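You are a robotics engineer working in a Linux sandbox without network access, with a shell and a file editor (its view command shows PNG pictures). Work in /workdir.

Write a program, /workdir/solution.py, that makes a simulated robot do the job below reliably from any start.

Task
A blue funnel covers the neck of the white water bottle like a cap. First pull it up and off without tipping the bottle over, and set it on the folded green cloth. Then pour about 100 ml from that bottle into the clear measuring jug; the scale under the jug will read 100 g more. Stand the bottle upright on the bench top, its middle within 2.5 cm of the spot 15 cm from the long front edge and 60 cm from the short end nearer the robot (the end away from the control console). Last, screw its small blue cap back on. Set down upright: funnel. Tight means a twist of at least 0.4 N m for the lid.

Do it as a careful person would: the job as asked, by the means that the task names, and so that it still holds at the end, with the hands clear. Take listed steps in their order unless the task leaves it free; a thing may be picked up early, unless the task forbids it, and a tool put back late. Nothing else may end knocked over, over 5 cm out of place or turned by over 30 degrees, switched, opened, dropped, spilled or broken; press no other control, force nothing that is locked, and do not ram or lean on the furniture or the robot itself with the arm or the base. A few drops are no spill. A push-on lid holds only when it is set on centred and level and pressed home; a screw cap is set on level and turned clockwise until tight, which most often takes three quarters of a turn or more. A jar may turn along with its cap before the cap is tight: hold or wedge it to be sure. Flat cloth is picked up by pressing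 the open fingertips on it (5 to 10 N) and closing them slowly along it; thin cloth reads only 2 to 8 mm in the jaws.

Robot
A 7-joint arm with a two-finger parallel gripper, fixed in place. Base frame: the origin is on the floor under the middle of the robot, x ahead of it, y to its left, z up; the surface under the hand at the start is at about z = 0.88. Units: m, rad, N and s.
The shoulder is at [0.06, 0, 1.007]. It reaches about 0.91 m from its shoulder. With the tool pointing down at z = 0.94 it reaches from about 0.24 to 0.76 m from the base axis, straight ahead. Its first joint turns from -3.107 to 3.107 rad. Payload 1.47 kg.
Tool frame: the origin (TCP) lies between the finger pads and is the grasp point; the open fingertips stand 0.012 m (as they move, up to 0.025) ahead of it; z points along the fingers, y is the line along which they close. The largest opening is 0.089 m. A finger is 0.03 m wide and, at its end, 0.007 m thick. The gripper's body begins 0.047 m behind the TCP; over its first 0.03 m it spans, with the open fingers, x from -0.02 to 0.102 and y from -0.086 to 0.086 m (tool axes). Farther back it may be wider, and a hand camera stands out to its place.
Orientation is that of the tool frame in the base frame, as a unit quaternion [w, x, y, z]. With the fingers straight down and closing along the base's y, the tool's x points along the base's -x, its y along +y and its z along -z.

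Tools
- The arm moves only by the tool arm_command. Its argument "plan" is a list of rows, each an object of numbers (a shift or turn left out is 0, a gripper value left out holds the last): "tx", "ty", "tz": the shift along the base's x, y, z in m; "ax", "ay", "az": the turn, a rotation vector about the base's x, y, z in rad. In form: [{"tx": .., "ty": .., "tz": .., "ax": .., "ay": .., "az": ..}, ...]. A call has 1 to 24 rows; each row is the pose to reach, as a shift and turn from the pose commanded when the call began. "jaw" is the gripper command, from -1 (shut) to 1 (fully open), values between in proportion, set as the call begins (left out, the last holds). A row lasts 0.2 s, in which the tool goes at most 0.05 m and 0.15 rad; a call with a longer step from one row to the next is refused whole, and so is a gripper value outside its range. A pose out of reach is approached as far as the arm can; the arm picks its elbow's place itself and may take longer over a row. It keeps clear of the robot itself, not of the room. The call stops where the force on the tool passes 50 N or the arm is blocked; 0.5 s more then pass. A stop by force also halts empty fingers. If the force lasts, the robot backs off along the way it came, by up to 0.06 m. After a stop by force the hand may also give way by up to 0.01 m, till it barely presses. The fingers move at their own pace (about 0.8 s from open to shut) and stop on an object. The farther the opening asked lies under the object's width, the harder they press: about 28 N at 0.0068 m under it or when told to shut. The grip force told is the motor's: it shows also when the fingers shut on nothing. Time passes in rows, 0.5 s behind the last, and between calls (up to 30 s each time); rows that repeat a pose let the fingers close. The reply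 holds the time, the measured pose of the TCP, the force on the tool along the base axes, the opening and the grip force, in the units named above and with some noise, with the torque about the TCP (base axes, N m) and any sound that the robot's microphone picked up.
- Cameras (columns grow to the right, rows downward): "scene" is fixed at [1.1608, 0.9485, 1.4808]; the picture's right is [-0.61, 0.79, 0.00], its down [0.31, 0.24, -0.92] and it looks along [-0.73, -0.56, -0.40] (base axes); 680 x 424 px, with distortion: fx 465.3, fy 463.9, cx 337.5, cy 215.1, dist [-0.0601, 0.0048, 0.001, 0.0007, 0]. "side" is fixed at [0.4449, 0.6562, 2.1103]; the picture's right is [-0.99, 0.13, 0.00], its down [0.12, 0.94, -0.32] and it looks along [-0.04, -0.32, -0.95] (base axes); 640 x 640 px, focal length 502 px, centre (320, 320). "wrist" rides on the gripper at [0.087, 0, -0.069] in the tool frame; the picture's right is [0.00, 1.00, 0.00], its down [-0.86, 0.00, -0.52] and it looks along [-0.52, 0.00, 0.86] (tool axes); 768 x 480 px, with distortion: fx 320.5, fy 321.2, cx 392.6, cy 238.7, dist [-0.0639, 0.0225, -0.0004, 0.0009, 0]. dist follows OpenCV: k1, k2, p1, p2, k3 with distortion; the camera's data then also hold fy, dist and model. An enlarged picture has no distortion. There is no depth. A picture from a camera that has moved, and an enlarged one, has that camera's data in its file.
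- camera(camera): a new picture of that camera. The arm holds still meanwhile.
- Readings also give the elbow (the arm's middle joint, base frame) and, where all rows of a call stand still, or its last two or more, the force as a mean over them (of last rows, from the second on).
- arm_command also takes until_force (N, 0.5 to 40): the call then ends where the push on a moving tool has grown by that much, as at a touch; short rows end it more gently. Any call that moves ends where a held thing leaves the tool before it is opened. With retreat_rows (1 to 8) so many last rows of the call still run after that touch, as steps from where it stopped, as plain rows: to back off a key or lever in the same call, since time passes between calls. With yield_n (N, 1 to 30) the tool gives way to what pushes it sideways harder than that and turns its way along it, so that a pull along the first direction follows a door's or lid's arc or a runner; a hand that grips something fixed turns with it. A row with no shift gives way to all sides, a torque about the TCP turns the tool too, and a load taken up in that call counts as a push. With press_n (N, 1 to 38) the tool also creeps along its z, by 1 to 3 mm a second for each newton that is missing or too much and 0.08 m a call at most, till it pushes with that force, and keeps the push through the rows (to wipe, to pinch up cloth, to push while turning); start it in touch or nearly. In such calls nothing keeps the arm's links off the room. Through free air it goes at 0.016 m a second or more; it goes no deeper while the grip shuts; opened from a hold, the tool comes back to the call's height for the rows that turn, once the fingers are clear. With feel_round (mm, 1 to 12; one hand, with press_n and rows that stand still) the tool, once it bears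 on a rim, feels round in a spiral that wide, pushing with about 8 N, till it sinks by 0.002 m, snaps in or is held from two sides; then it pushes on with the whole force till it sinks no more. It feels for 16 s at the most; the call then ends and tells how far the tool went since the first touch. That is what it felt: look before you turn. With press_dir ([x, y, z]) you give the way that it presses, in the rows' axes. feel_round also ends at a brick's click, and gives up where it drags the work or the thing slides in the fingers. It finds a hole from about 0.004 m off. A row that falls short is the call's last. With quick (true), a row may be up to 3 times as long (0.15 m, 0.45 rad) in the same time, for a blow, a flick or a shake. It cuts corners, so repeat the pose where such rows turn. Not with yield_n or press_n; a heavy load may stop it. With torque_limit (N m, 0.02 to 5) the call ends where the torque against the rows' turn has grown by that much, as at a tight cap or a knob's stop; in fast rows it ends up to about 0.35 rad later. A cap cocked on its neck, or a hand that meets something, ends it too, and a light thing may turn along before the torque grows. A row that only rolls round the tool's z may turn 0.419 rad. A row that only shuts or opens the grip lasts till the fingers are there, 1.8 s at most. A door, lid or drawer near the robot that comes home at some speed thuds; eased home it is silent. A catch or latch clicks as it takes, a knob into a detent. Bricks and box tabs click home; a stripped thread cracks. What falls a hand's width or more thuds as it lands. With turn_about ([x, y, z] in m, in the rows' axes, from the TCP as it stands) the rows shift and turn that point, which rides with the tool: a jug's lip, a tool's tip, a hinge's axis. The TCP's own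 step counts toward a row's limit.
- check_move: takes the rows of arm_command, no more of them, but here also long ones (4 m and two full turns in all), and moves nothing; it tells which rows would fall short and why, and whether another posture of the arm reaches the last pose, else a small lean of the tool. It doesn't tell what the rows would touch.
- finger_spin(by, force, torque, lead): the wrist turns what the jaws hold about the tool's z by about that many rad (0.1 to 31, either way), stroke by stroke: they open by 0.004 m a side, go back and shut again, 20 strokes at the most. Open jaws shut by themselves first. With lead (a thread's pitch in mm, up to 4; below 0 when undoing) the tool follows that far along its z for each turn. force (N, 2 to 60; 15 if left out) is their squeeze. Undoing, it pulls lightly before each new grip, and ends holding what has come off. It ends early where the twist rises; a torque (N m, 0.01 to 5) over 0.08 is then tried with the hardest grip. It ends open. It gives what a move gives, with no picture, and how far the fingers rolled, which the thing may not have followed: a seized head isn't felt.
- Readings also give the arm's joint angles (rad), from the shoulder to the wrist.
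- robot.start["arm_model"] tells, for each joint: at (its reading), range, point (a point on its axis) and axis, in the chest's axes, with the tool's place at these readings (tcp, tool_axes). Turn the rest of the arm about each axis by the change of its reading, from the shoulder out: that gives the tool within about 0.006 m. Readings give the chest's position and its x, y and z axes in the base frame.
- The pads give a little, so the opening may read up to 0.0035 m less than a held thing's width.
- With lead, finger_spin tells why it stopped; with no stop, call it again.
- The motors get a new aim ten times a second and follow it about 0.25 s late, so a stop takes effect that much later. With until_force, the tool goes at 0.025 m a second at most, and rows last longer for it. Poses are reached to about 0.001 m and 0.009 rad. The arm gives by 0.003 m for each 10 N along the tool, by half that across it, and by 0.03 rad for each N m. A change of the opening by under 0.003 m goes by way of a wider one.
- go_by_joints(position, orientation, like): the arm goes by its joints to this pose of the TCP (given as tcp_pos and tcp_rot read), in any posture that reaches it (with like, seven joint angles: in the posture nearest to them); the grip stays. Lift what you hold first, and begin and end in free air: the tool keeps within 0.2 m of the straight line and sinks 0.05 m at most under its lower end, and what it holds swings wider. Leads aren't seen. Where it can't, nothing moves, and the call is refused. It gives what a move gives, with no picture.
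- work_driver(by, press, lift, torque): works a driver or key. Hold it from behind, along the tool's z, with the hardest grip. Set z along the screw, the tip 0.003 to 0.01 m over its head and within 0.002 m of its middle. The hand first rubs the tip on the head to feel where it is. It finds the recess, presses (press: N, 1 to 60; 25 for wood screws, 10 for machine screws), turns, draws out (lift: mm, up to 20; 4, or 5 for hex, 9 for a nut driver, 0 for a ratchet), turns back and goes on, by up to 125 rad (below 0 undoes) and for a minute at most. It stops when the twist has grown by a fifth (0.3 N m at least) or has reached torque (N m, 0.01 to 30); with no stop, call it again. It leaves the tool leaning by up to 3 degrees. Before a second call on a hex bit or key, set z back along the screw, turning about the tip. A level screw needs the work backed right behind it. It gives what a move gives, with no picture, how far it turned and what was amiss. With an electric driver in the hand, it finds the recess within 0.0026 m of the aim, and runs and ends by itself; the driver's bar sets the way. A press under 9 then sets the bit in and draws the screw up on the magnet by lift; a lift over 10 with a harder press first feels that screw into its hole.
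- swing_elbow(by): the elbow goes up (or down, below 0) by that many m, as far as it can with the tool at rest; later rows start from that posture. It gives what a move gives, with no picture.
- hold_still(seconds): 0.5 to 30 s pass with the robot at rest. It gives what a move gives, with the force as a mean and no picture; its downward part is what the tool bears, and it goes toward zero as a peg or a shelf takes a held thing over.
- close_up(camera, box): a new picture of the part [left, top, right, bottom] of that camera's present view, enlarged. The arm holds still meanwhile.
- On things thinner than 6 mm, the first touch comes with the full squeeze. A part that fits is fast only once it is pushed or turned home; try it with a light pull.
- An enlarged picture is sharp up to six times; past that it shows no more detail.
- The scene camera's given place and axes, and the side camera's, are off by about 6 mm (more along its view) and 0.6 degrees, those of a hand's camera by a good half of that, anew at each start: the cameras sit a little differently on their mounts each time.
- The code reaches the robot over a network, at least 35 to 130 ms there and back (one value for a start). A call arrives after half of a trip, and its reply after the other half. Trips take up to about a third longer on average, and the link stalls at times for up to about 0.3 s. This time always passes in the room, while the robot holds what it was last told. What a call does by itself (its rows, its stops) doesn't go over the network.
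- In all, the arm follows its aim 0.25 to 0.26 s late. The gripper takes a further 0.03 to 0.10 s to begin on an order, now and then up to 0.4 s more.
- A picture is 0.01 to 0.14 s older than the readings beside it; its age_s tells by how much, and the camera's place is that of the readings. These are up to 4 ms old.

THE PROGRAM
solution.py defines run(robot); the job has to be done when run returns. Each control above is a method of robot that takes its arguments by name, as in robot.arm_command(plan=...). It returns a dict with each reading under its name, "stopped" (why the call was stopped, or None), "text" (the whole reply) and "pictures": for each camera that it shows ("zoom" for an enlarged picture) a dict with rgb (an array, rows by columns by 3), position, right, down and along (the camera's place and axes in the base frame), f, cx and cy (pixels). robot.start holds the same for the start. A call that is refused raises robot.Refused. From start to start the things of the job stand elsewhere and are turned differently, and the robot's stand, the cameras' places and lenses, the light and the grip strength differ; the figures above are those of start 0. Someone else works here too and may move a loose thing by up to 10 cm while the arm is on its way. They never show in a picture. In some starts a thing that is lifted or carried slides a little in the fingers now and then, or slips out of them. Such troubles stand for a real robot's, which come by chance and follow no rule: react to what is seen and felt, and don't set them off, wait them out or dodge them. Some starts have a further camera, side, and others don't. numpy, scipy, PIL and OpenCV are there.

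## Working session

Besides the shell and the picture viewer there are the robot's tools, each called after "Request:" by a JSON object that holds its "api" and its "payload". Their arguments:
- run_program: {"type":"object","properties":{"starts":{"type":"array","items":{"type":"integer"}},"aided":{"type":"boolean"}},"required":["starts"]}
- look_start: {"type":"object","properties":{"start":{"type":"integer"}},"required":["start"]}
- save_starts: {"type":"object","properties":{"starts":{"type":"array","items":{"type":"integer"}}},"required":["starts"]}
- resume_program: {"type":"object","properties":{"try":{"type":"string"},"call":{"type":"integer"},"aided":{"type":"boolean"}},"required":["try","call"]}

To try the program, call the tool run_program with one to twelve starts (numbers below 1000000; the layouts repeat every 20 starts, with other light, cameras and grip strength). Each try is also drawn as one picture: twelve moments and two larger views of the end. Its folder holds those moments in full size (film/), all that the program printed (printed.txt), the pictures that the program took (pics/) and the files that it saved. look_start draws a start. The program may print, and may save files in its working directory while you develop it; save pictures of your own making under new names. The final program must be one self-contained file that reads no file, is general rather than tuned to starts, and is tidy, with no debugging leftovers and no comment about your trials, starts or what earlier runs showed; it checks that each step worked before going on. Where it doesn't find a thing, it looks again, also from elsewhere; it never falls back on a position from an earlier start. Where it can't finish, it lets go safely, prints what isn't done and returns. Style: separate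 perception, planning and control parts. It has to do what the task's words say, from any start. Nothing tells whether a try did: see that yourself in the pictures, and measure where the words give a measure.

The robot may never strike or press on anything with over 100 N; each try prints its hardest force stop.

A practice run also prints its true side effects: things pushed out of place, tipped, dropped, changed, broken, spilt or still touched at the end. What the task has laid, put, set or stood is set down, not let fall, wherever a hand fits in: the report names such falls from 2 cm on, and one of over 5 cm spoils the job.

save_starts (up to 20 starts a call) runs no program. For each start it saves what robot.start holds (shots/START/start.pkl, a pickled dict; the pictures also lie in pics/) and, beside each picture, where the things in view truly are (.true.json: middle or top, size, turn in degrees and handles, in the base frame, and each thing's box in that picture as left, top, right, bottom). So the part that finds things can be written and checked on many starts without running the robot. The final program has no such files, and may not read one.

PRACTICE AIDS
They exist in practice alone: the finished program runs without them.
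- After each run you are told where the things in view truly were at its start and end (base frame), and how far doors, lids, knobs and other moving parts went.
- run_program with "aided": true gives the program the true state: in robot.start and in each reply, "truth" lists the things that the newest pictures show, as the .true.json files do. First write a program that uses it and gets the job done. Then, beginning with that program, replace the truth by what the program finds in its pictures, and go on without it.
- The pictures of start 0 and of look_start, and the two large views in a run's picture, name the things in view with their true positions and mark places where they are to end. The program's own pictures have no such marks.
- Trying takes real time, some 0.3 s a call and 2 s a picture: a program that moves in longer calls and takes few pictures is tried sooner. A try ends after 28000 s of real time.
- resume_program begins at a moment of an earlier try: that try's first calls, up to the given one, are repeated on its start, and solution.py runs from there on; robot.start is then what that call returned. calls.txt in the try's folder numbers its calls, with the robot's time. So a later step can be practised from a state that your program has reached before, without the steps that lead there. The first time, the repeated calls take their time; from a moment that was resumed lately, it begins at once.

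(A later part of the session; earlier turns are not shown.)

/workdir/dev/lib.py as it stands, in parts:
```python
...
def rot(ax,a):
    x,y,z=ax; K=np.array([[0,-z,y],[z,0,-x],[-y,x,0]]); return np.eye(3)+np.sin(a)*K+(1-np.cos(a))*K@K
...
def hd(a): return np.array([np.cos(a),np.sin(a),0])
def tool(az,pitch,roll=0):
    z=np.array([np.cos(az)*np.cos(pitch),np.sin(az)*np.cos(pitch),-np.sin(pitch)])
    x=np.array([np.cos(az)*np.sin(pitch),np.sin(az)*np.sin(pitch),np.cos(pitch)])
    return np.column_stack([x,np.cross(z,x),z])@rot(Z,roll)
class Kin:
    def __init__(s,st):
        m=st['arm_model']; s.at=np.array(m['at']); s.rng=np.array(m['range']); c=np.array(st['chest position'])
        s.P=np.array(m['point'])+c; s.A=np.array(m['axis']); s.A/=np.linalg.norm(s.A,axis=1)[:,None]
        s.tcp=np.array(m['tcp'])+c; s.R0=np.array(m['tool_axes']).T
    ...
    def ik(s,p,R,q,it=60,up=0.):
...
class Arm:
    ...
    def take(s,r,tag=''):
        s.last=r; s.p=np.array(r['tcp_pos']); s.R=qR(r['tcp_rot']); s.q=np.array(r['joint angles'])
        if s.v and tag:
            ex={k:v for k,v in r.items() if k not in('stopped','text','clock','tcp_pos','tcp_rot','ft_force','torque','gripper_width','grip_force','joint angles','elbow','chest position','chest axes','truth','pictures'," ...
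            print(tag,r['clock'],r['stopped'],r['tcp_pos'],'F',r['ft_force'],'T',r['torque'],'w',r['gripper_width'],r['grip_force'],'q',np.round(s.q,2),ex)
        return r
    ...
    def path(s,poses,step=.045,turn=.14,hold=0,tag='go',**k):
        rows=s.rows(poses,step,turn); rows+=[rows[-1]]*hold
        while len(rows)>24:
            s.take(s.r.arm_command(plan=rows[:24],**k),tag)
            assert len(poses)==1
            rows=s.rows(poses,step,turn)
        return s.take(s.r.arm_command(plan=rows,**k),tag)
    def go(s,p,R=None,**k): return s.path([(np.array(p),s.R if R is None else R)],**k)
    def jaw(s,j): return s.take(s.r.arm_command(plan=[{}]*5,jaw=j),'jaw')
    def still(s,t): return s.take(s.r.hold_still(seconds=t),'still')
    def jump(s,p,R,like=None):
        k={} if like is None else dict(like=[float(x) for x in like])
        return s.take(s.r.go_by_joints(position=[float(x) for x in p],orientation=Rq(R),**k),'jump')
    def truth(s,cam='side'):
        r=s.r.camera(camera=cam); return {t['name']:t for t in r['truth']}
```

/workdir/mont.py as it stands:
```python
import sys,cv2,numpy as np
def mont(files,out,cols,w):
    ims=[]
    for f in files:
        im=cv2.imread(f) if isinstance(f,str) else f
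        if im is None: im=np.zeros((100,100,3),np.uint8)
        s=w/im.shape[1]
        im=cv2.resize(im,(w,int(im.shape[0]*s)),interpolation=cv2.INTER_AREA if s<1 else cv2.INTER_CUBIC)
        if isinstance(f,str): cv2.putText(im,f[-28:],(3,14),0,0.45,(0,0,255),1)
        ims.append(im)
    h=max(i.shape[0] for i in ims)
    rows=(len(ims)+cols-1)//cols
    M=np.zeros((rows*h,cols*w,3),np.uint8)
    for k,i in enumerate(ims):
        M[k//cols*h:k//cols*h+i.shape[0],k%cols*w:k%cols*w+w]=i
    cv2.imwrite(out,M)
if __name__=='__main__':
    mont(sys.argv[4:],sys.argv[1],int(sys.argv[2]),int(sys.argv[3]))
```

View /workdir/v/a.png

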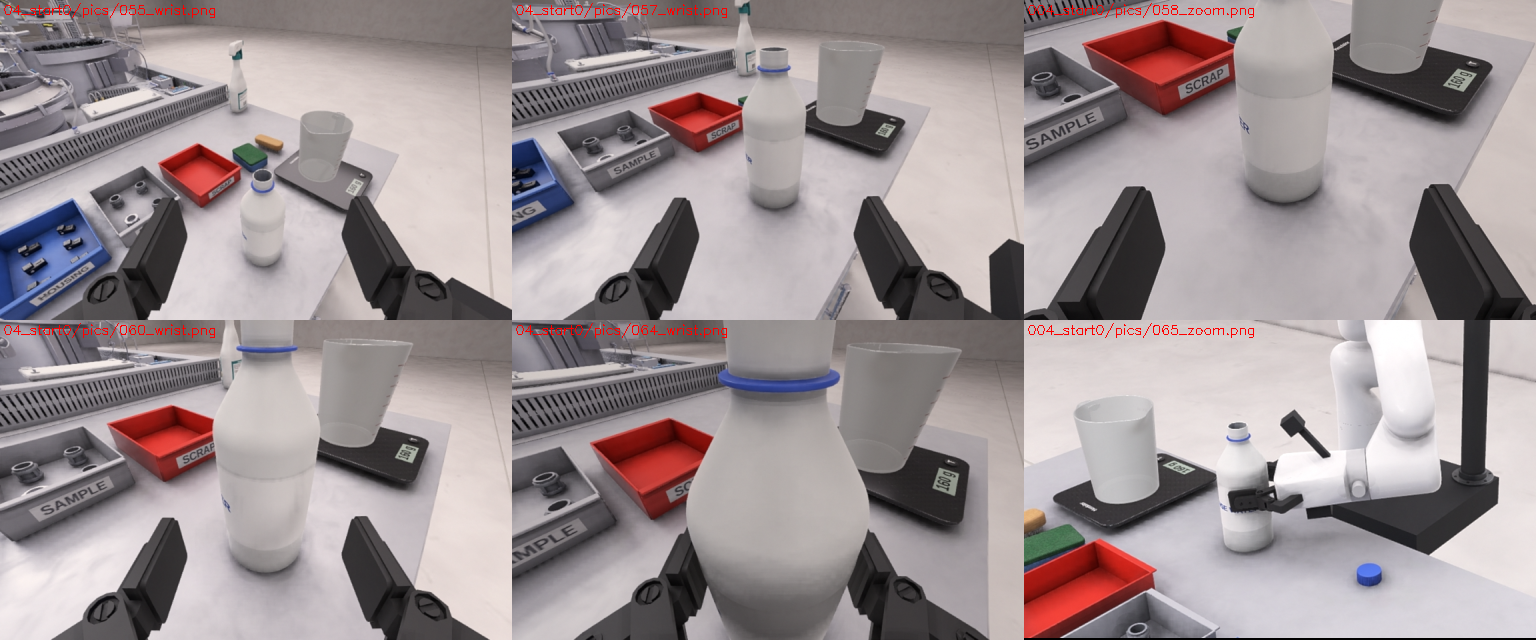

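```bash
cd /workdir; cat >> dev/lib.py <<'E'
class Cam:
    def __init__(s,d):
        s.rgb=d.get('rgb'); s.c=np.array(d['position'],float)
        M=np.array([d['right'],d['down'],d['along']],float); u,_,v=np.linalg.svd(M); s.R=u@v
        s.K=np.array([[d['f'],0,d['cx']],[0,d.get('fy',d['f']),d['cy']],[0,0,1.]]); s.D=np.array(d.get('dist',[0]*5),float)
    def px(s,P):
        P=(np.atleast_2d(P)-s.c)@s.R.T
        return cv2.projectPoints(P,np.zeros(3),np.zeros(3),s.K,s.D)[0][:,0]
    def ray(s,uv):
        n=cv2.undistortPoints(np.array(uv,float).reshape(-1,1,2),s.K,s.D)[:,0]
        d=np.c_[n,np.ones(len(n))]@s.R; return d/np.linalg.norm(d,axis=1)[:,None]
    def onz(s,uv,z):
        d=s.ray(uv); return s.c+d*((z-s.c[2])/d[:,2])[:,None]
def load(f):
    d=json.load(open(f.replace('.png','.json'))); d['rgb']=cv2.imread(f)[...,::-1].copy(); return Cam(d)
def ortho(c,O,ex,ey,xr,yr,res):
    X,Y=np.meshgrid(np.arange(*xr,res),np.arange(yr[1],yr[0],-res))
    P=O+X.reshape(-1,1)*ex+Y.reshape(-1,1)*ey
    uv=c.px(P).reshape(*X.shape,2).astype(np.float32)
    return cv2.remap(c.rgb,uv[...,0],uv[...,1],cv2.INTER_CUBIC)
E
cat > dev/t2.py <<'E'
from lib import *
def prof(f,B,w,h,res=.0003):
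    c=load(f); B=np.array(B); d=B-c.c; d[2]=0; d/=np.linalg.norm(d); ex=np.cross(d,Z)
    im=ortho(c,B,ex,Z,(-w,w),(-.0,h),res)[...,::-1].copy()
    for z in np.arange(0,h,.01):
        y=int((h-z)/res); cv2.line(im,(0,y),(im.shape[1],y),(0,0,255),1) if round(z*100)%2==0 else 0; cv2.putText(im,'%d'%round(z*1000),(0,y),0,.4,(0,0,0))
    for x in np.arange(-w,w,.01):
        xx=int((x+w)/res); cv2.line(im,(xx,0),(xx,12),(0,255,0),1)
    return im
a=prof('/workdir/runs/004_start0/pics/057_wrist.png',[.511,.163,.88],.05,.26)
b=prof('/workdir/runs/004_start0/pics/065_zoom.png',[.511,.163,.88],.05,.26)
c=prof('/workdir/runs/004_start0/pics/060_wrist.png',[.538,-.1,.88],.08,.26)
d=prof('/workdir/runs/002_start0/pics/001_zoom.png',[.511,.163,.88],.07,.26)
cv2.imwrite('/workdir/v/a.png',np.hstack([a,c,d]))
c=load('/workdir/runs/003_start0/pics/021_wrist.png')
c=load('/workdir/shots/10/pics/000_wrist.png')
im=ortho(c,np.array([.488,-.165,1.043]),np.array([0,-1,0.]),np.array([1,0,0.]),(-.1,.1),(-.08,.08),.0004)[...,::-1].copy()
for x in range(0,500,50): cv2.line(im,(x,0),(x,400),(0,0,255),1); cv2.line(im,(0,x),(500,x),(0,0,255),1)
im2=ortho(c,np.array([.47,-.15,.898]),np.array([0,-1,0.]),np.array([1,0,0.]),(-.15,.15),(-.12,.12),.0006)[...,::-1].copy()
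for x in range(0,500,50): cv2.line(im2,(x,0),(x,400),(0,0,255),1); cv2.line(im2,(0,x),(500,x),(0,0,255),1)
cv2.imwrite('/workdir/v/b.png',np.hstack([im[:400],im2[:400]]))
E
cd dev; python3 t2.py
```

```text
(no output)
```

View /workdir/v/a.png

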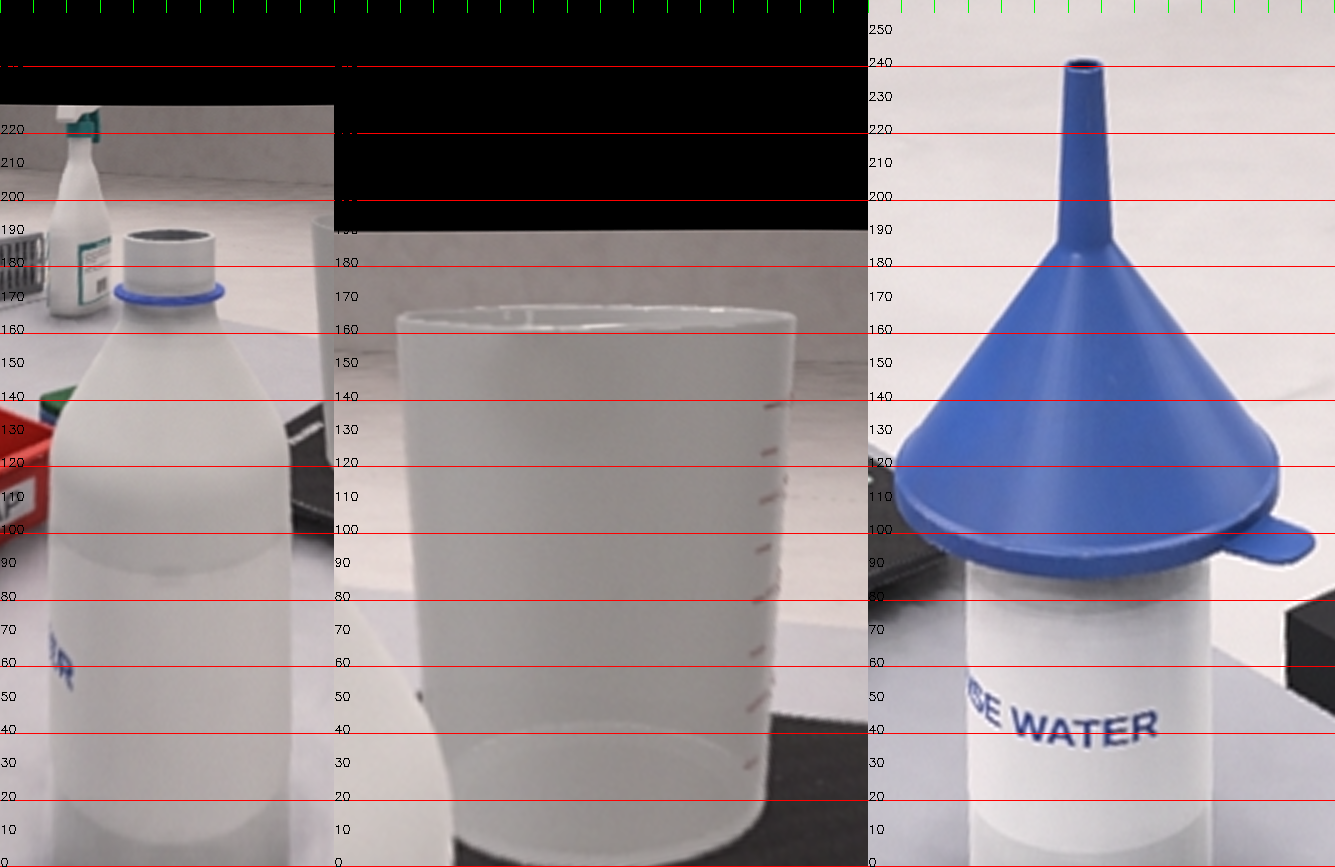

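View /workdir/v/b.png

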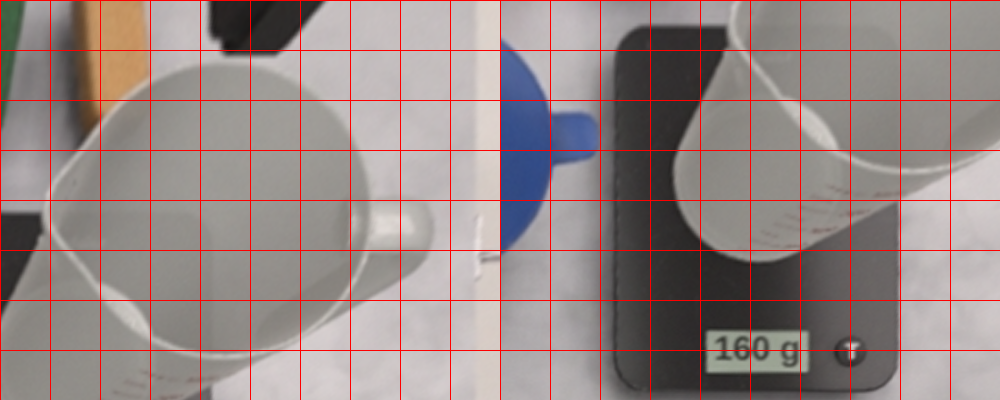

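```bash
cd /workdir; cat > dev/t3.py <<'E'
from lib import *
# frame: x = into the bench, y = along it to the left; jug centre at origin, bench z=0
H=[0,.122,.135,.166,.188];RR=[.036,.036,.0335,.0138,.0138]
def pose(psi,alpha,th,lip,hg=.09,pitch=.087):
    R0=tool(psi+alpha,pitch); T=rot(np.cross(Z,hd(psi)),th)
    off=-(Z*(.188-hg)+.0125*hd(psi))-.004*hd(psi+alpha)
    return lip+T@off,T@R0,T@Z,lip-T@(Z*.188+.0125*hd(psi))
def vis(psi,alpha,th,lip,hg):
    p,R,ax,foot=pose(psi,alpha,th,lip,hg)
    c=p+R@[.087,0,-.069]; m=[]
    for dx in(-.011,.011):
      for dy in(.028,-.012):
        d=np.array([-.104+dx,dy,.018]); v=R.T@(d-c)
        al=v@[-.52,0,.855]; 
        if al<=0: return -1,0
        u=abs(v[1]/al); w=abs(v@[-.855,0,-.52]/al)
        m.append(min((1.22-u)*al*.6,(.76-w)*al*.8))
        t=np.linspace(.05,1,60)[:,None]; S=c+t*(d-c)
        rj=np.hypot(S[:,0],S[:,1]); inj=S[:,2]<.165
        m.append((rj-(.051+.008*(S[:,2]-.018)/.145))[inj].min())
        h=(S-foot)@ax; r=np.linalg.norm(S-foot-h[:,None]*ax,axis=1); ok=(h>0)&(h<.19)
        m.append((r-np.interp(h,H,RR))[ok].min()*2 if ok.any() else 1)
        L=(S-p)@R; m.append(np.max([np.abs(L[:,0])-.017,np.abs(L[:,1])-.07,L[:,2]-.018],axis=0).min()*2)
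    m=np.array(m).reshape(4,4).min(0)
    return m.min(),m.argmin()
for hg in(.09,):
 for side,hgt in((.015,.04),(.02,.05)):
  print('hg',hg,side,hgt)
  for psi in range(-120,61,15):
    print(psi,end=': ')
    for al in range(-90,91,15):
        ps=np.radians(psi); best=-9
        lip=np.array([-side,0,.163+hgt])-.012*hd(ps)
        r=min(vis(ps,np.radians(al),np.radians(th),lip,hg) for th in(70,77,85))
        print('%4d%s'%(r[0]*1000,'fjbg'[r[1]]),end='')
    print()
E
cd dev; python3 t3.py
```

```text
hg 0.09 0.015 0.04
-120:  -68f -58f -57f -57f -57f -56f -57f -57f -58f -59f -99f-1000f-1000f
-105:  -56j -58j -54j -43j -33f -34f -34f -34f -35f -58f -99f-1000f-1000f
-90:  -50j -49j -46j -38j -28j -18j  -8f  -9f -10f -52f -92f-124f-1000f
-75:  -39j -38j -36j -31j -32b -25b  -4j   2j   4f -41f -80f-112f-1000f
-60:  -28j -28j -27j -23j -35b -38b -14b   4j  11j -24f -63f -95f-116f
-45:  -23f -18j -17j -15j -34b -48b -28b  -4b  12j  -3f -42f -74f -97f
-30:  -32f  -8j  -8j  -9b -33b -50b -44b -21b   1b   6g -19f -53f -80f
-15:  -44f -12f   0j  -6b -29b -52b -57b -38b -16b   6b   0f -35f -64f
0:  -59f -30f   4g   2b -20b -43b -51b -50b -28b  -5b   3j -18f -50f
15:  -75f -48f -13f  10j  -5b -28b -50b -46b -34b -10b  -3j  -3j -37f
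30:  -92f -67f -33f   5f   9j  -9b -33b -52b -35b -11b -12j -12j -28f
45: -109f -88f -56f -17f  11j   6b -18b -41b -33b -18j -21j -22j -22j
60: -1000f-107f -76f -36f   8f   5j  -5b -29b -32b -26j -31j -33j -33j
hg 0.09 0.02 0.05
-120:  -75f -56j -54f -53f -53f -53f -53f -54f -54f -55f -96f-132f-1000f
-105:  -61f -58j -48j -38j -31f -31f -31f -32f -33f -53f -96f-131f-1000f
-90:  -50j -48j -42j -33j -22j -20b  -7f  -8f  -9f -48f -90f-124f-1000f
-75:  -39f -37j -34j -27j -28b -29b  -4b   7j  10f -37f -79f-113f-1000f
-60:  -32f -26j -24j -19j -30b -41b -16b   8b  15j -21f -63f -96f-120f
-45:  -32f -16j -15j -12j -28b -49b -29b  -5b  16j  -1f -43f -77f-102f
-30:  -41f  -6j  -6j  -4j -28b -45b -44b -20b   2b  10g -20f -57f -86f
-15:  -53f -19f   1j   0b -24b -48b -54b -35b -12b  10b  -2f -40f -71f
0:  -67f -36f   1f   7b -15b -39b -49b -46b -23b   0b   6j -24f -58f
15:  -82f -53f -16f  13j  -2b -25b -48b -46b -29b  -5b  -1j -10f -46f
30:  -98f -71f -35f   6f  14j  -9b -33b -48b -30b  -7j  -9j -10j -37f
45: -114f -91f -57f -15f  15j   5b -19b -40b -28b -14j -18j -20j -31f
60: -1000f-109f -75f -34f  13f   9j  -7b -32b -27b -22j -28j -31j -34f
```

```bash
cd /workdir; cat >> dev/lib.py <<'E'
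def bpose(psi,alpha,th,lip,hg=.09,pitch=.087):
    R0=tool(psi+alpha,pitch); T=rot(np.cross(Z,hd(psi)),th)
    off=-(Z*(.188-hg)+.0125*hd(psi))-.004*hd(psi+alpha)
    return lip+T@off,T@R0
def zoom(robot,c,P,half):
    u,v=c.px(P)[0]; return Cam(robot.close_up(camera='wrist',box=[int(u-half*1.6),int(v-half),int(u+half*1.6),int(v+half)])['pictures']['zoom'])
def wrist(robot): return Cam(robot.camera(camera='wrist')['pictures']['wrist'])
E
cat > solution.py <<'E'
import sys; sys.path.insert(0,'/workdir/dev')
from lib import *
def run(robot):
    a=Arm(robot)
    J=np.array([0.538,-0.1,1.043]); D=np.array([.434,-.1,.898])
    ps=np.radians(-55); al=np.radians(28)
    lip=J+[-.018,0,.048]-.012*hd(ps)
    a.go(a.p+Z*.07)
    a.go(*bpose(ps,al,np.radians(45),lip+Z*.08-.05*hd(ps)))
    a.go(*bpose(ps,al,np.radians(60),lip+Z*.025),step=.02,turn=.05)
    c=wrist(robot); robot.close_up(camera='scene',box=[100,130,330,300])
    a.still(10)
    for th in range(62,84,2):
        a.go(*bpose(ps,al,np.radians(th),lip+Z*.001*max(0,80-th)),step=.01,turn=.02,tag='th%d'%th)
        a.still(6)
        if th in (74,78): c=wrist(robot); robot.close_up(camera='scene',box=[100,130,330,300])
        zoom(robot,c,D,70)
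        if a.last['mean force'][2]>-3.3: break
    a.go(*bpose(ps,al,np.radians(60),lip+Z*.025),step=.02,turn=.1)
    a.still(10); c=wrist(robot)
E
```

```text
(no output)
```

Request:
{"api": "resume_program", "payload": {"try": "004_start0", "call": 52}}

```text
start 0: the program ran to its end; ended at 279 s after 46 calls; force stops 0; side effects: rinse bottle tipped; rinse bottle is still touched; picture: runs/005_start0/film.png
truly, at the start (base frame, m): funnel middle [0.509, 0.173, 1.069], turned 104.0 degrees; folded cleaning cloth middle [0.484, 0.742, 0.89], turned 101.0 degrees; rinse water bottle middle [0.511, 0.163, 0.974], turned 104.0 degrees; measuring jug middle [0.538, -0.115, 0.97], turned -90.0 degrees; bench top top [0.6, 0.6, 0.88], turned -90.0 degrees; kitchen scale tare button middle [0.434, -0.155, 0.899], slid to -0.0 (shut 0.0, open 0.002); kitchen scale middle [0.52, -0.1, 0.889], turned -90.0 degrees
truly, at the end (base frame, m): funnel middle [0.478, 0.747, 0.963], turned 145.0 degrees; folded cleaning cloth middle [0.484, 0.742, 0.89], turned 101.0 degrees; rinse water bottle middle [0.464, -0.019, 1.08], turned 128.0 degrees; measuring jug middle [0.538, -0.115, 0.97], turned -90.0 degrees; bench top top [0.6, 0.6, 0.88], turned -90.0 degrees; kitchen scale middle [0.52, -0.1, 0.889], turned -90.0 degrees; kitchen scale tare button middle [0.434, -0.155, 0.899], slid to -0.0 (shut 0.0, open 0.002); sponge middle [0.72, -0.03, 0.896]; nail brush middle [0.72, -0.12, 0.897], turned 5.0 degrees; scrap tray middle [0.77, 0.11, 0.902], turned -90.0 degrees; lid middle [0.48, 0.37, 0.888], turned -90.0 degrees; valve body middle [0.755, 0.24, 0.895], turned -73.0 degrees
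truly, parts that move: kitchen scale tare button slides from 0 (shut) to 2 (open) mm: -0 at the start, -0 to -0 on the way, -0 at the end; seal test button slides from 0 (shut) to 4 (open) mm: -0 at the start, -0 to -0 on the way, -0 at the end; sealing screw turns from 0 (shut) to 1980 (open) degrees: 0 at the start, 0 to 0 on the way, 0 at the end
 1.44] {}
still 218.3 None [0.456, -0.0112, 1.0819] F [0.9, 0.5, -4.2] T [-0.06, -0.08, 0.0] w 0.0714 27.9 q [ 0.98 -1.02 -0.73  2.45 -0.82  1.07  1.44] {'mean force': [-0.07, 0.06, -4.47]}
th72 219.7 None [0.4553, -0.0111, 1.0846] F [-0.2, 0.7, -3.9] T [-0.07, -0.05, -0.03] w 0.0714 27.3 q [ 0.99 -1.02 -0.74  2.43 -0.79  1.09  1.44] {}
still 226.3 None [0.4556, -0.0108, 1.0841] F [-0.2, -0.2, -3.2] T [-0.07, 0.0, -0.01] w 0.0714 27.5 q [ 0.99 -1.02 -0.74  2.43 -0.79  1.09  1.44] {'mean force': [0.06, 0.02, -4.52]}
th74 227.5 None [0.4555, -0.0101, 1.0859] F [-0.5, -0.5, -4.1] T [-0.05, -0.06, -0.01] w 0.0714 27.8 q [ 1.   -1.03 -0.76  2.41 -0.76  1.09  1.43] {}
still 234.2 None [0.4555, -0.0102, 1.0858] F [0.5, 0.1, -4.3] T [-0.09, -0.02, 0.05] w 0.0714 28.5 q [ 1.   -1.03 -0.76  2.41 -0.76  1.09  1.43] {'mean force': [-0.03, 0.08, -4.44]}
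th76 235.8 None [0.4541, -0.0101, 1.0867] F [-0.2, -0.8, -4.9] T [-0.07, -0.03, -0.02] w 0.0714 27.8 q [ 1.01 -1.03 -0.77  2.4  -0.73  1.11  1.41] {}
still 242.4 None [0.454, -0.01, 1.0866] F [-0.8, 0.5, -4.7] T [-0.08, -0.04, 0.04] w 0.0714 27.8 q [ 1.01 -1.03 -0.76  2.4  -0.73  1.11  1.41] {'mean force': [-0.03, -0.01, -4.5]}
th78 243.6 None [0.4541, -0.0107, 1.089] F [-0.1, 0.1, -4.0] T [-0.06, -0.08, 0.01] w 0.0714 27.6 q [ 1.02 -1.03 -0.77  2.38 -0.7   1.13  1.41] {}
still 250.3 None [0.4541, -0.0107, 1.0891] F [0.1, 0.3, -3.7] T [-0.1, -0.03, 0.0] w 0.0714 27.9 q [ 1.02 -1.03 -0.77  2.38 -0.7   1.13  1.41] {'mean force': [0.0, -0.12, -4.5]}
th80 251.8 None [0.4549, -0.0093, 1.0897] F [-0.1, -0.3, -4.3] T [-0.03, -0.04, 0.02] w 0.0714 27.9 q [ 1.05 -1.03 -0.79  2.35 -0.68  1.15  1.41] {}
still 258.5 None [0.4548, -0.0095, 1.0898] F [-0.2, -1.0, -4.6] T [-0.05, -0.01, 0.02] w 0.0714 28.0 q [ 1.04 -1.03 -0.79  2.35 -0.68  1.15  1.41] {'mean force': [-0.04, 0.05, -4.23]}
th82 259.7 None [0.4544, -0.0101, 1.0927] F [-0.2, 0.5, -3.7] T [-0.06, -0.04, -0.04] w 0.0714 27.8 q [ 1.05 -1.03 -0.81  2.33 -0.65  1.16  1.4 ] {}
still 266.3 None [0.4543, -0.01, 1.0927] F [0.0, 0.6, -3.3] T [-0.04, -0.02, 0.02] w 0.0714 27.8 q [ 1.05 -1.03 -0.8   2.33 -0.65  1.16  1.4 ] {'mean force': [-0.05, 0.03, -3.97]}
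go 267.9 None [0.4586, -0.0155, 1.0808] F [0.0, -0.3, -3.4] T [-0.06, -0.05, -0.02] w 0.0714 27.8 q [ 0.91 -1.02 -0.68  2.53 -0.96  1.01  1.48] {}
still 278.6 None [0.4587, -0.0156, 1.081] F [0.6, 0.6, -3.5] T [-0.05, -0.02, -0.01] w 0.0714 28.0 q [ 0.92 -1.02 -0.68  2.53 -0.96  1.01  1.48] {'mean force': [-0.04, -0.05, -3.79]}
```

```bash
cd /workdir; d=$(ls -d runs/* | tail -1); cut -c1-230 $d/printed.txt | sed 's/ T \[[^]]*\]//; s/F \[[^]]*\]//' | grep -v '^th' ; python3 mont.py v/a.png 5 360 $(ls $d/pics/*.png | tail -n +2)
```

```text
go 164.1 None [0.5085, 0.1654, 1.1403]  w 0.0714 28.1 q [ 0.83  0.01  0.08  2.07 -1.39  1.71  2.1 ] {}
go 166.3 None [0.4357, 0.0156, 1.1119]  w 0.0714 27.7 q [ 0.86 -1.02 -0.42  2.61 -1.09  1.07  1.6 ] {}
go 168.2 None [0.4581, -0.0147, 1.0816]  w 0.0714 27.6 q [ 0.92 -1.01 -0.67  2.52 -0.95  1.02  1.47] {}
still 179.1 None [0.4578, -0.0146, 1.0816]  w 0.0714 27.8 q [ 0.92 -1.01 -0.67  2.52 -0.95  1.02  1.47] {'mean force': [-0.02, 0.03, -4.43]}
still 186.8 None [0.4577, -0.0135, 1.077]  w 0.0714 28.0 q [ 0.92 -1.01 -0.69  2.52 -0.94  1.01  1.47] {'mean force': [0.03, -0.09, -4.5]}
still 194.7 None [0.4572, -0.0141, 1.0784]  w 0.0714 28.1 q [ 0.93 -1.01 -0.7   2.5  -0.9   1.03  1.46] {'mean force': [-0.06, -0.01, -4.38]}
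still 202.6 None [0.4565, -0.0121, 1.0804]  w 0.0714 27.6 q [ 0.96 -1.03 -0.71  2.49 -0.88  1.05  1.46] {'mean force': [0.02, 0.02, -4.44]}
still 210.4 None [0.4558, -0.0121, 1.0807]  w 0.0714 27.9 q [ 0.97 -1.03 -0.72  2.47 -0.85  1.06  1.45] {'mean force': [0.01, 0.0, -4.36]}
still 218.3 None [0.456, -0.0112, 1.0819]  w 0.0714 27.9 q [ 0.98 -1.02 -0.73  2.45 -0.82  1.07  1.44] {'mean force': [-0.07, 0.06, -4.47]}
still 226.3 None [0.4556, -0.0108, 1.0841]  w 0.0714 27.5 q [ 0.99 -1.02 -0.74  2.43 -0.79  1.09  1.44] {'mean force': [0.06, 0.02, -4.52]}
still 234.2 None [0.4555, -0.0102, 1.0858]  w 0.0714 28.5 q [ 1.   -1.03 -0.76  2.41 -0.76  1.09  1.43] {'mean force': [-0.03, 0.08, -4.44]}
still 242.4 None [0.454, -0.01, 1.0866]  w 0.0714 27.8 q [ 1.01 -1.03 -0.76  2.4  -0.73  1.11  1.41] {'mean force': [-0.03, -0.01, -4.5]}
still 250.3 None [0.4541, -0.0107, 1.0891]  w 0.0714 27.9 q [ 1.02 -1.03 -0.77  2.38 -0.7   1.13  1.41] {'mean force': [0.0, -0.12, -4.5]}
still 258.5 None [0.4548, -0.0095, 1.0898]  w 0.0714 28.0 q [ 1.04 -1.03 -0.79  2.35 -0.68  1.15  1.41] {'mean force': [-0.04, 0.05, -4.23]}
still 266.3 None [0.4543, -0.01, 1.0927]  w 0.0714 27.8 q [ 1.05 -1.03 -0.8   2.33 -0.65  1.16  1.4 ] {'mean force': [-0.05, 0.03, -3.97]}
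go 267.9 None [0.4586, -0.0155, 1.0808]  w 0.0714 27.8 q [ 0.91 -1.02 -0.68  2.53 -0.96  1.01  1.48] {}
still 278.6 None [0.4587, -0.0156, 1.081]  w 0.0714 28.0 q [ 0.92 -1.02 -0.68  2.53 -0.96  1.01  1.48] {'mean force': [-0.04, -0.05, -3.79]}
```

View /workdir/v/a.png

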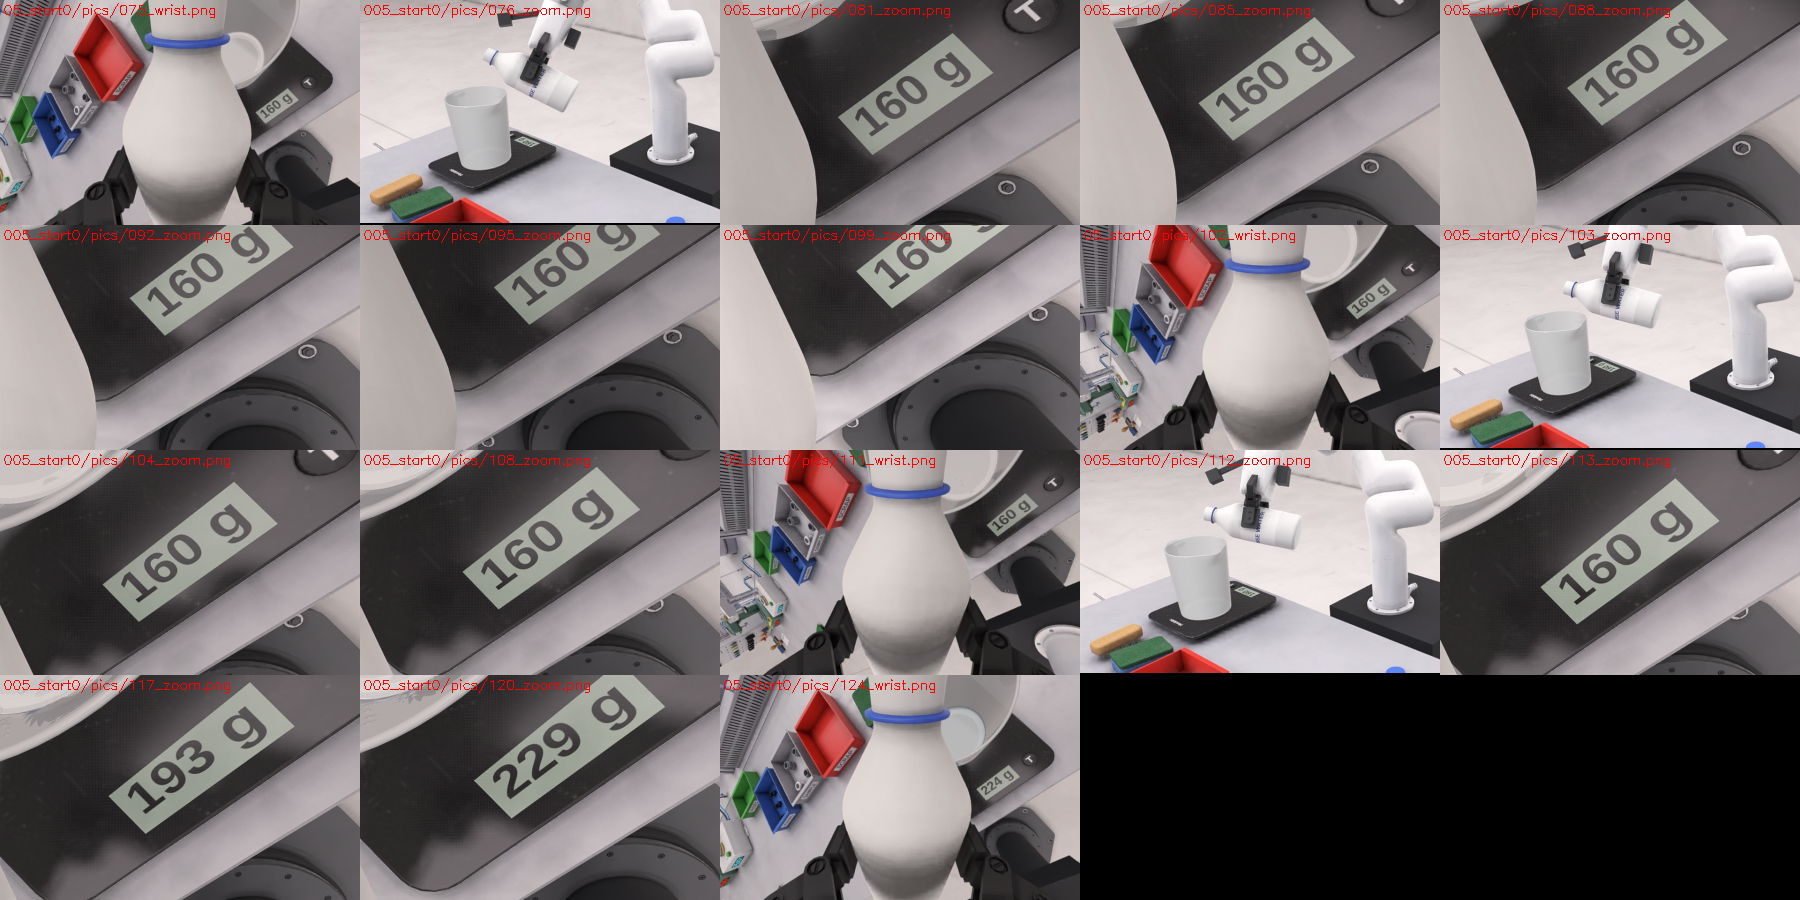

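```bash
cd /workdir; find / \( -name "*.ttf" -o -name "*.otf" \) 2>/dev/null | head; cat > solution.py <<'E'
import sys; sys.path.insert(0,'/workdir/dev')
from lib import *
def run(robot):
    a=Arm(robot,verbose=False)
    J=np.array([0.538,-0.1,1.043]); D=np.array([.434,-.1,.898])
    ps=np.radians(-55); al=np.radians(28)
    lip=J+[-.018,0,.048]-.012*hd(ps)
    a.go(*bpose(ps,al,np.radians(78),lip),step=.01,turn=.05)
    c=wrist(robot); zoom(robot,c,D,55)
    for th in (82,83,84,84.5,80):
        a.go(*bpose(ps,al,np.radians(th),lip),step=.01,turn=.02)
        for t in (0,0,.5,.5,1,2,4):
            if t: a.still(t)
            zoom(robot,c,D,55); print(th,t,a.last['clock'],round(np.degrees(np.arccos(a.R[2]@tool(0,.087)[2])),2))
        if th==83: a.go(*bpose(ps,al,np.radians(th+.3),lip),step=.01,turn=.02); robot.close_up(camera='scene',box=[120,150,240,270])
    a.go(*bpose(ps,al,np.radians(60),lip+Z*.025),step=.02,turn=.1)
    a.still(30); c=wrist(robot); print(a.last['mean force'])
E
cat > dev/ocr0.py <<'E'
from lib import *
def disp(c,D,az=0.):
    ex=-np.cross(Z,hd(az)); ey=hd(az)
    im=ortho(c,np.array(D),ex,ey,(-.036,.036),(-.018,.018),.0004)
    return im
if __name__=='__main__':
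    import sys,glob
    sys.path.insert(0,'/workdir'); from mont import mont
    ims=[disp(load(f),[.434,-.1,.898])[...,::-1].copy() for f in sorted(glob.glob(sys.argv[1]+'/pics/*zoom.png')) if abs(json.load(open(f[:-3]+'json'))['position'][0]-1.16)>.01]
    mont([ims[0]]*7+ims[1:],'/workdir/v/a.png',7,150)
E
```

```text
(no output)
```

Request:
{"api": "resume_program", "payload": {"try": "005_start0", "call": 98}}

```text
start 0: the program ran to its end; ended at 382 s after 73 calls; force stops 0; side effects: rinse bottle tipped; rinse bottle is still touched; picture: runs/006_start0/film.png
truly, at the start (base frame, m): funnel middle [0.509, 0.173, 1.069], turned 104.0 degrees; folded cleaning cloth middle [0.484, 0.742, 0.89], turned 101.0 degrees; rinse water bottle middle [0.511, 0.163, 0.974], turned 104.0 degrees; measuring jug middle [0.538, -0.115, 0.97], turned -90.0 degrees; bench top top [0.6, 0.6, 0.88], turned -90.0 degrees; kitchen scale tare button middle [0.434, -0.155, 0.899], slid to -0.0 (shut 0.0, open 0.002); kitchen scale middle [0.52, -0.1, 0.889], turned -90.0 degrees
truly, at the end (base frame, m): funnel middle [0.478, 0.747, 0.963], turned 145.0 degrees; folded cleaning cloth middle [0.484, 0.742, 0.89], turned 101.0 degrees; rinse water bottle middle [0.464, -0.018, 1.079], turned 128.0 degrees; measuring jug middle [0.538, -0.115, 0.97], turned -90.0 degrees; bench top top [0.6, 0.6, 0.88], turned -90.0 degrees; kitchen scale middle [0.52, -0.1, 0.889], turned -90.0 degrees; kitchen scale tare button middle [0.434, -0.155, 0.899], slid to -0.0 (shut 0.0, open 0.002); sponge middle [0.72, -0.03, 0.896]; nail brush middle [0.72, -0.12, 0.897], turned 5.0 degrees; scrap tray middle [0.77, 0.11, 0.902], turned -90.0 degrees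; lid middle [0.48, 0.37, 0.888], turned -90.0 degrees; valve body middle [0.755, 0.24, 0.895], turned -73.0 degrees
truly, parts that move: kitchen scale tare button slides from 0 (shut) to 2 (open) mm: -0 at the start, -0 to -0 on the way, -0 at the end
82 0 282.3 82.21
82 0 282.3 82.21
82 0.5 283.8 82.12
82 0.5 285.1 82.12
82 1 286.9 82.12
82 2 289.7 82.12
82 4 294.5 82.12
83 0 295.6 83.01
83 0 295.6 83.01
83 0.5 297.0 83.01
83 0.5 298.3 83.01
83 1 300.1 83.01
83 2 303.0 83.01
83 4 307.8 83.01
84 0 309.8 83.76
84 0 309.8 83.76
84 0.5 311.2 83.76
84 0.5 312.6 83.76
84 1 314.4 83.76
84 2 317.2 83.76
84 4 322.0 83.76
84.5 0 323.0 84.51
84.5 0 323.0 84.51
84.5 0.5 324.6 84.51
84.5 0.5 325.9 84.51
84.5 1 327.7 84.51
84.5 2 330.5 84.51
84.5 4 335.3 84.51
80 0 336.9 80.02
80 0 336.9 80.02
80 0.5 338.4 80.02
80 0.5 339.7 80.02
80 1 341.5 80.02
80 2 344.3 80.02
80 4 349.1 80.05
[0.02, 0.01, -3.27]
```

```bash
cd /workdir; d=$(ls -d runs/* | tail -1); cd dev; python3 ocr0.py ../$d
```

```text
(no output)
```

View /workdir/v/a.png

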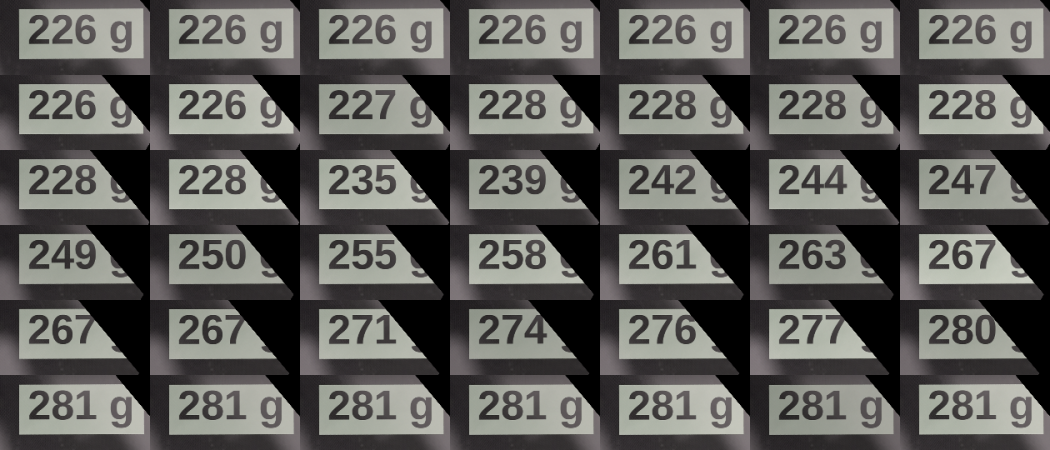

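```bash
cd /workdir; cat > solution.py <<'E'
import sys; sys.path.insert(0,'/workdir/dev')
from lib import *
def run(robot):
    a=Arm(robot)
    B=np.array([0.53,0.24,0]); L=np.array([0.48,0.37,0])
    az=np.radians(-50); R=tool(az,np.radians(5))
    G=B+Z*0.97+0.004*hd(az)*-1
    a.go(a.p+Z*.05)
    a.go(G+Z*.15,R); a.go(G+Z*.012,R)
    a.go(G-Z*.01,R,step=.002,until_force=5)
    a.still(1)
    a.jaw(1); a.go(a.p-.09*hd(az)); a.go(a.p+Z*.22)
    az=np.arctan2(L[1],L[0]); R=tool(az,np.pi/2)
    p=L+Z*1.16
    q,ok=a.kin.ik(p,R,[.6,0,0,2.,0,1.,0],up=1); print(q,ok)
    a.jump(p,R,q); wrist(robot)
    a.go(L+Z*.97,R,jaw=.2); wrist(robot)
    a.go(L+Z*.912,R); a.go(L+Z*.89,R,step=.002,until_force=3); a.go(a.p+Z*.004,R)
    a.jaw(-1); wrist(robot); robot.close_up(camera='scene',box=[280,250,360,320])
    a.go(L+Z*1.13,R); a.go(B+Z*1.13,R); wrist(robot)
    a.go(B+Z*1.098,R);a.go(B+Z*1.098,R,hold=2); wrist(robot); robot.close_up(camera='scene',box=[220,160,300,240])
    print(a.truth('scene')['rinse water bottle'])
E
cd dev; python3 - <<'E'
from ocr0 import *
import sys; sys.path.insert(0,'/workdir'); from mont import mont
mont([disp(load('/workdir/runs/005_start0/pics/'+f),[.434,-.1,.898])[...,::-1].copy() for f in('117_zoom.png','120_zoom.png','124_wrist.png')],'/workdir/v/b.png',3,200)
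E
```

```text
(no output)
```

Request:
{"api": "resume_program", "payload": {"try": "006_start0", "call": 171}}

```text
start 0: the program crashed; ended at 412 s after 26 calls; force stops 0; side effects: rinse bottle/cap is still touched; picture: runs/007_start0/film.png
truly, at the start (base frame, m): funnel middle [0.509, 0.173, 1.069], turned 104.0 degrees; folded cleaning cloth middle [0.484, 0.742, 0.89], turned 101.0 degrees; rinse water bottle middle [0.511, 0.163, 0.974], turned 104.0 degrees; measuring jug middle [0.538, -0.115, 0.97], turned -90.0 degrees; bench top top [0.6, 0.6, 0.88], turned -90.0 degrees; kitchen scale tare button middle [0.434, -0.155, 0.899], slid to -0.0 (shut 0.0, open 0.002); kitchen scale middle [0.52, -0.1, 0.889], turned -90.0 degrees
truly, at the end (base frame, m): funnel middle [0.478, 0.747, 0.963], turned 145.0 degrees; folded cleaning cloth middle [0.484, 0.742, 0.89], turned 101.0 degrees; rinse water bottle middle [0.532, 0.239, 0.974], turned 103.0 degrees; measuring jug middle [0.538, -0.115, 0.97], turned -90.0 degrees; bench top top [0.6, 0.6, 0.88], turned -90.0 degrees; lid middle [0.531, 0.24, 1.08], turned -90.0 degrees; valve body middle [0.755, 0.24, 0.895], turned -73.0 degrees; valve body middle [0.755, 0.3, 0.894], turned -90.0 degrees; sample tray middle [0.8, 0.27, 0.902], turned -90.0 degrees; scrap tray middle [0.77, 0.11, 0.902], turned -90.0 degrees; connector housing middle [0.748, 0.402, 0.891], turned -87.0 degrees; valve body middle [0.84, 0.24, 0.895], turned -39.0 degrees; connector housing middle [0.748, 0.46, 0.891], turned -99.0 degrees; valve body middle [0.84, 0.3, 0.895], turned -56.0 degrees; connector housing middle [0.798, 0.402, 0.891], turned -105.0 degrees; sponge middle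 [0.72, -0.03, 0.896]
truly, parts that move: kitchen scale tare button slides from 0 (shut) to 2 (open) mm: -0 at the start, -0 to -0 on the way, -0 at the end
.04, 0.03] w 0.0885 0.0 q [ 1.14  0.32  0.01  1.56 -1.34  1.97  1.94] {}
[ 0.7014  0.4214  0.0335  0.9191 -0.0141  1.8009  0.0721] True
jump 397.7 None [0.4801, 0.3704, 1.1599] F [0.7, 0.7, -0.9] T [-0.01, 0.03, 0.01] w 0.0885 0.1 q [ 0.69  0.42  0.05  0.92 -0.02  1.8   0.07] {}
go 399.6 None [0.4793, 0.3703, 0.9718] F [-0.2, 0.1, -1.1] T [-0.01, 0.04, 0.03] w 0.0538 0.1 q [ 0.67  0.3   0.06  1.64 -0.02  1.2   0.08] {}
go 400.9 None [0.4788, 0.3704, 0.9119] F [-0.2, -0.6, 0.5] T [-0.02, -0.02, 0.0] w 0.0538 0.0 q [ 0.67  0.35  0.06  1.76 -0.03  1.04  0.09] {}
go 402.7 stopped in row 6: the force on the tool changed by as much as was asked; the commanded pose now lies on the row's line, as far along as the tool got [0.4801, 0.369, 0.9023] F [-0.5, -0.6, 1.0] T [0.0, 0.0, 0.0] w 0.0538 0.6 q [ 0.66  0.36  0.07  1.77 -0.03  1.02  0.08] {'stopped in row 6': "the force on the tool changed by as much as was asked; the commanded pose now lies on the row's line, as far along as the tool got"}
go 403.6 None [0.4807, 0.3696, 0.9066] F [0.7, -0.3, 0.1] T [0.01, 0.01, -0.01] w 0.0538 0.0 q [ 0.66  0.35  0.07  1.76 -0.03  1.03  0.08] {}
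jaw 405.6 None [0.4808, 0.3696, 0.9068] F [-1.0, 0.2, 2.5] T [0.04, 0.05, -0.02] w 0.0334 28.4 q [ 0.66  0.35  0.07  1.76 -0.03  1.03  0.08] {'mean force': [-0.17, -0.21, 1.16]}
go 407.7 None [0.4819, 0.3719, 1.1303] F [0.1, -0.2, 0.1] T [0.0, 0.0, -0.01] w 0.0334 27.7 q [ 0.66  0.37  0.09  1.09 -0.03  1.69  0.08] {}
go 409.4 None [0.5268, 0.2376, 1.1297] F [-0.3, -0.7, -0.8] T [0.01, -0.01, -0.01] w 0.0334 28.3 q [ 0.47  0.2   0.01  1.33 -0.    1.61 -0.18] {}
go 410.5 None [0.5295, 0.2399, 1.0982] F [1.4, -0.3, -0.7] T [0.0, 0.01, 0.01] w 0.0334 27.8 q [ 0.46  0.18  0.01  1.44 -0.    1.51 -0.18] {}
go 411.8 None [0.5309, 0.2402, 1.0984] F [-0.4, 0.3, 0.5] T [-0.01, 0.02, 0.02] w 0.0334 28.2 q [ 0.47  0.19  0.01  1.42 -0.    1.53 -0.18] {'mean force': [-0.17, -0.1, -0.03]}
Traceback (most recent call last):
  File "solution.py", line 22, in run
    print(a.truth('scene')['rinse water bottle'])
          ~~~~~~~^^^^^^^^^
  File "/workdir/dev/lib.py", line 76, in truth
    r=s.r.camera(camera=cam); return {t['name']:t for t in r['truth']}
                                                           ~^^^^^^^^^
KeyError: 'truth'
```

```bash
cd /workdir; d=$(ls -d runs/* | tail -1); python3 mont.py v/a.png 4 400 $(ls $d/pics/*.png | tail -n +2 | head -7) v/b.png
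```

```text
(no output)
```

View /workdir/v/a.png

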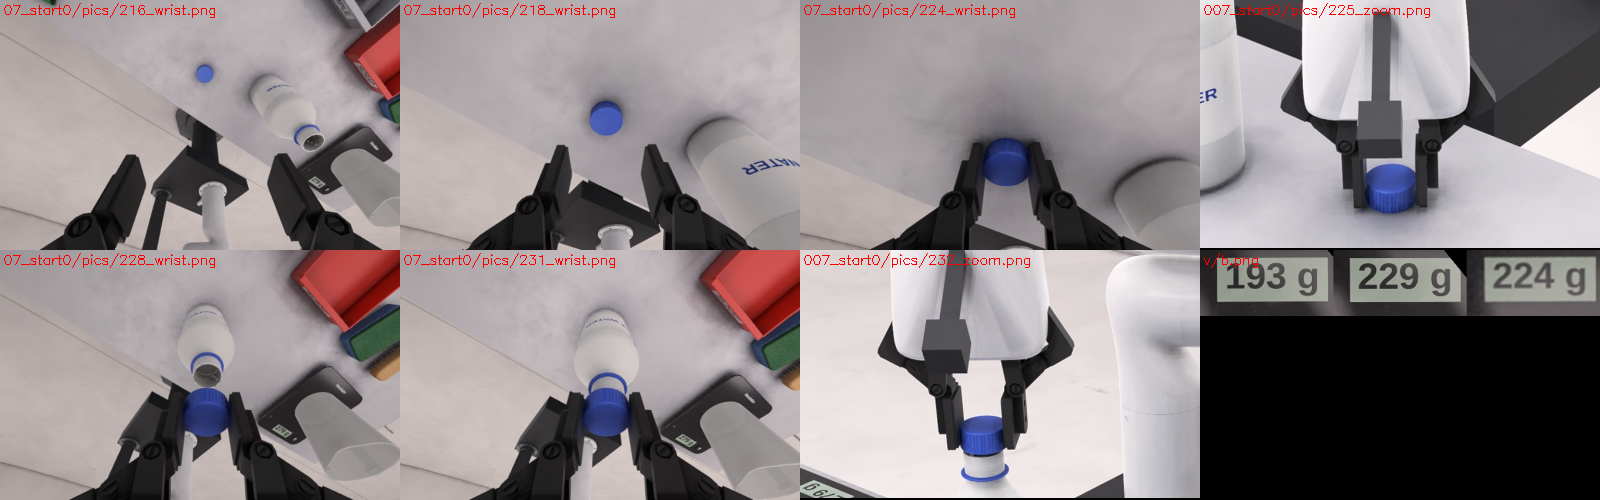

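```bash
cd /workdir; tail -3 runs/007_start0/calls.txt; cat > solution.py <<'E'
import sys; sys.path.insert(0,'/workdir/dev')
from lib import *
def run(robot):
    a=Arm(robot)
    def T():
        t={t['name']:t for t in robot.close_up(camera='scene',box=[200,160,330,320])['truth']}
        print('   ',[(k,v.get('centre'),v.get('yaw'),v.get('tilt')) for k,v in t.items() if k in('lid','rinse water bottle')])
    T()
    a.go(a.p-Z*.03,step=.002,until_force=4); T()
    a.take(robot.arm_command(plan=[{}]*5,press_n=8),'press'); T()
    a.take(robot.arm_command(plan=[dict(az=.3*i) for i in range(1,9)],press_n=3),'back'); T()
    for k in range(4):
        a.take(robot.arm_command(plan=[dict(az=-.08*i) for i in range(1,16)],press_n=15,torque_limit=.5),'turn'); T()
        a.still(1)
        if a.last['stopped']: break
E
python3 - <<'E'
import cv2,numpy as np
a=cv2.imread('runs/005_start0/pics/124_wrist.png')[190:270,535:655]; b=cv2.imread('runs/007_start0/pics/228_wrist.png')[310:390,480:600]
cv2.imwrite('v/b.png',cv2.resize(np.hstack([a,b]),None,fx=3,fy=3,interpolation=cv2.INTER_CUBIC))
E
```

```text
195 411.9 s camera
196 412.1 s close_up
197 412.2 s camera
```

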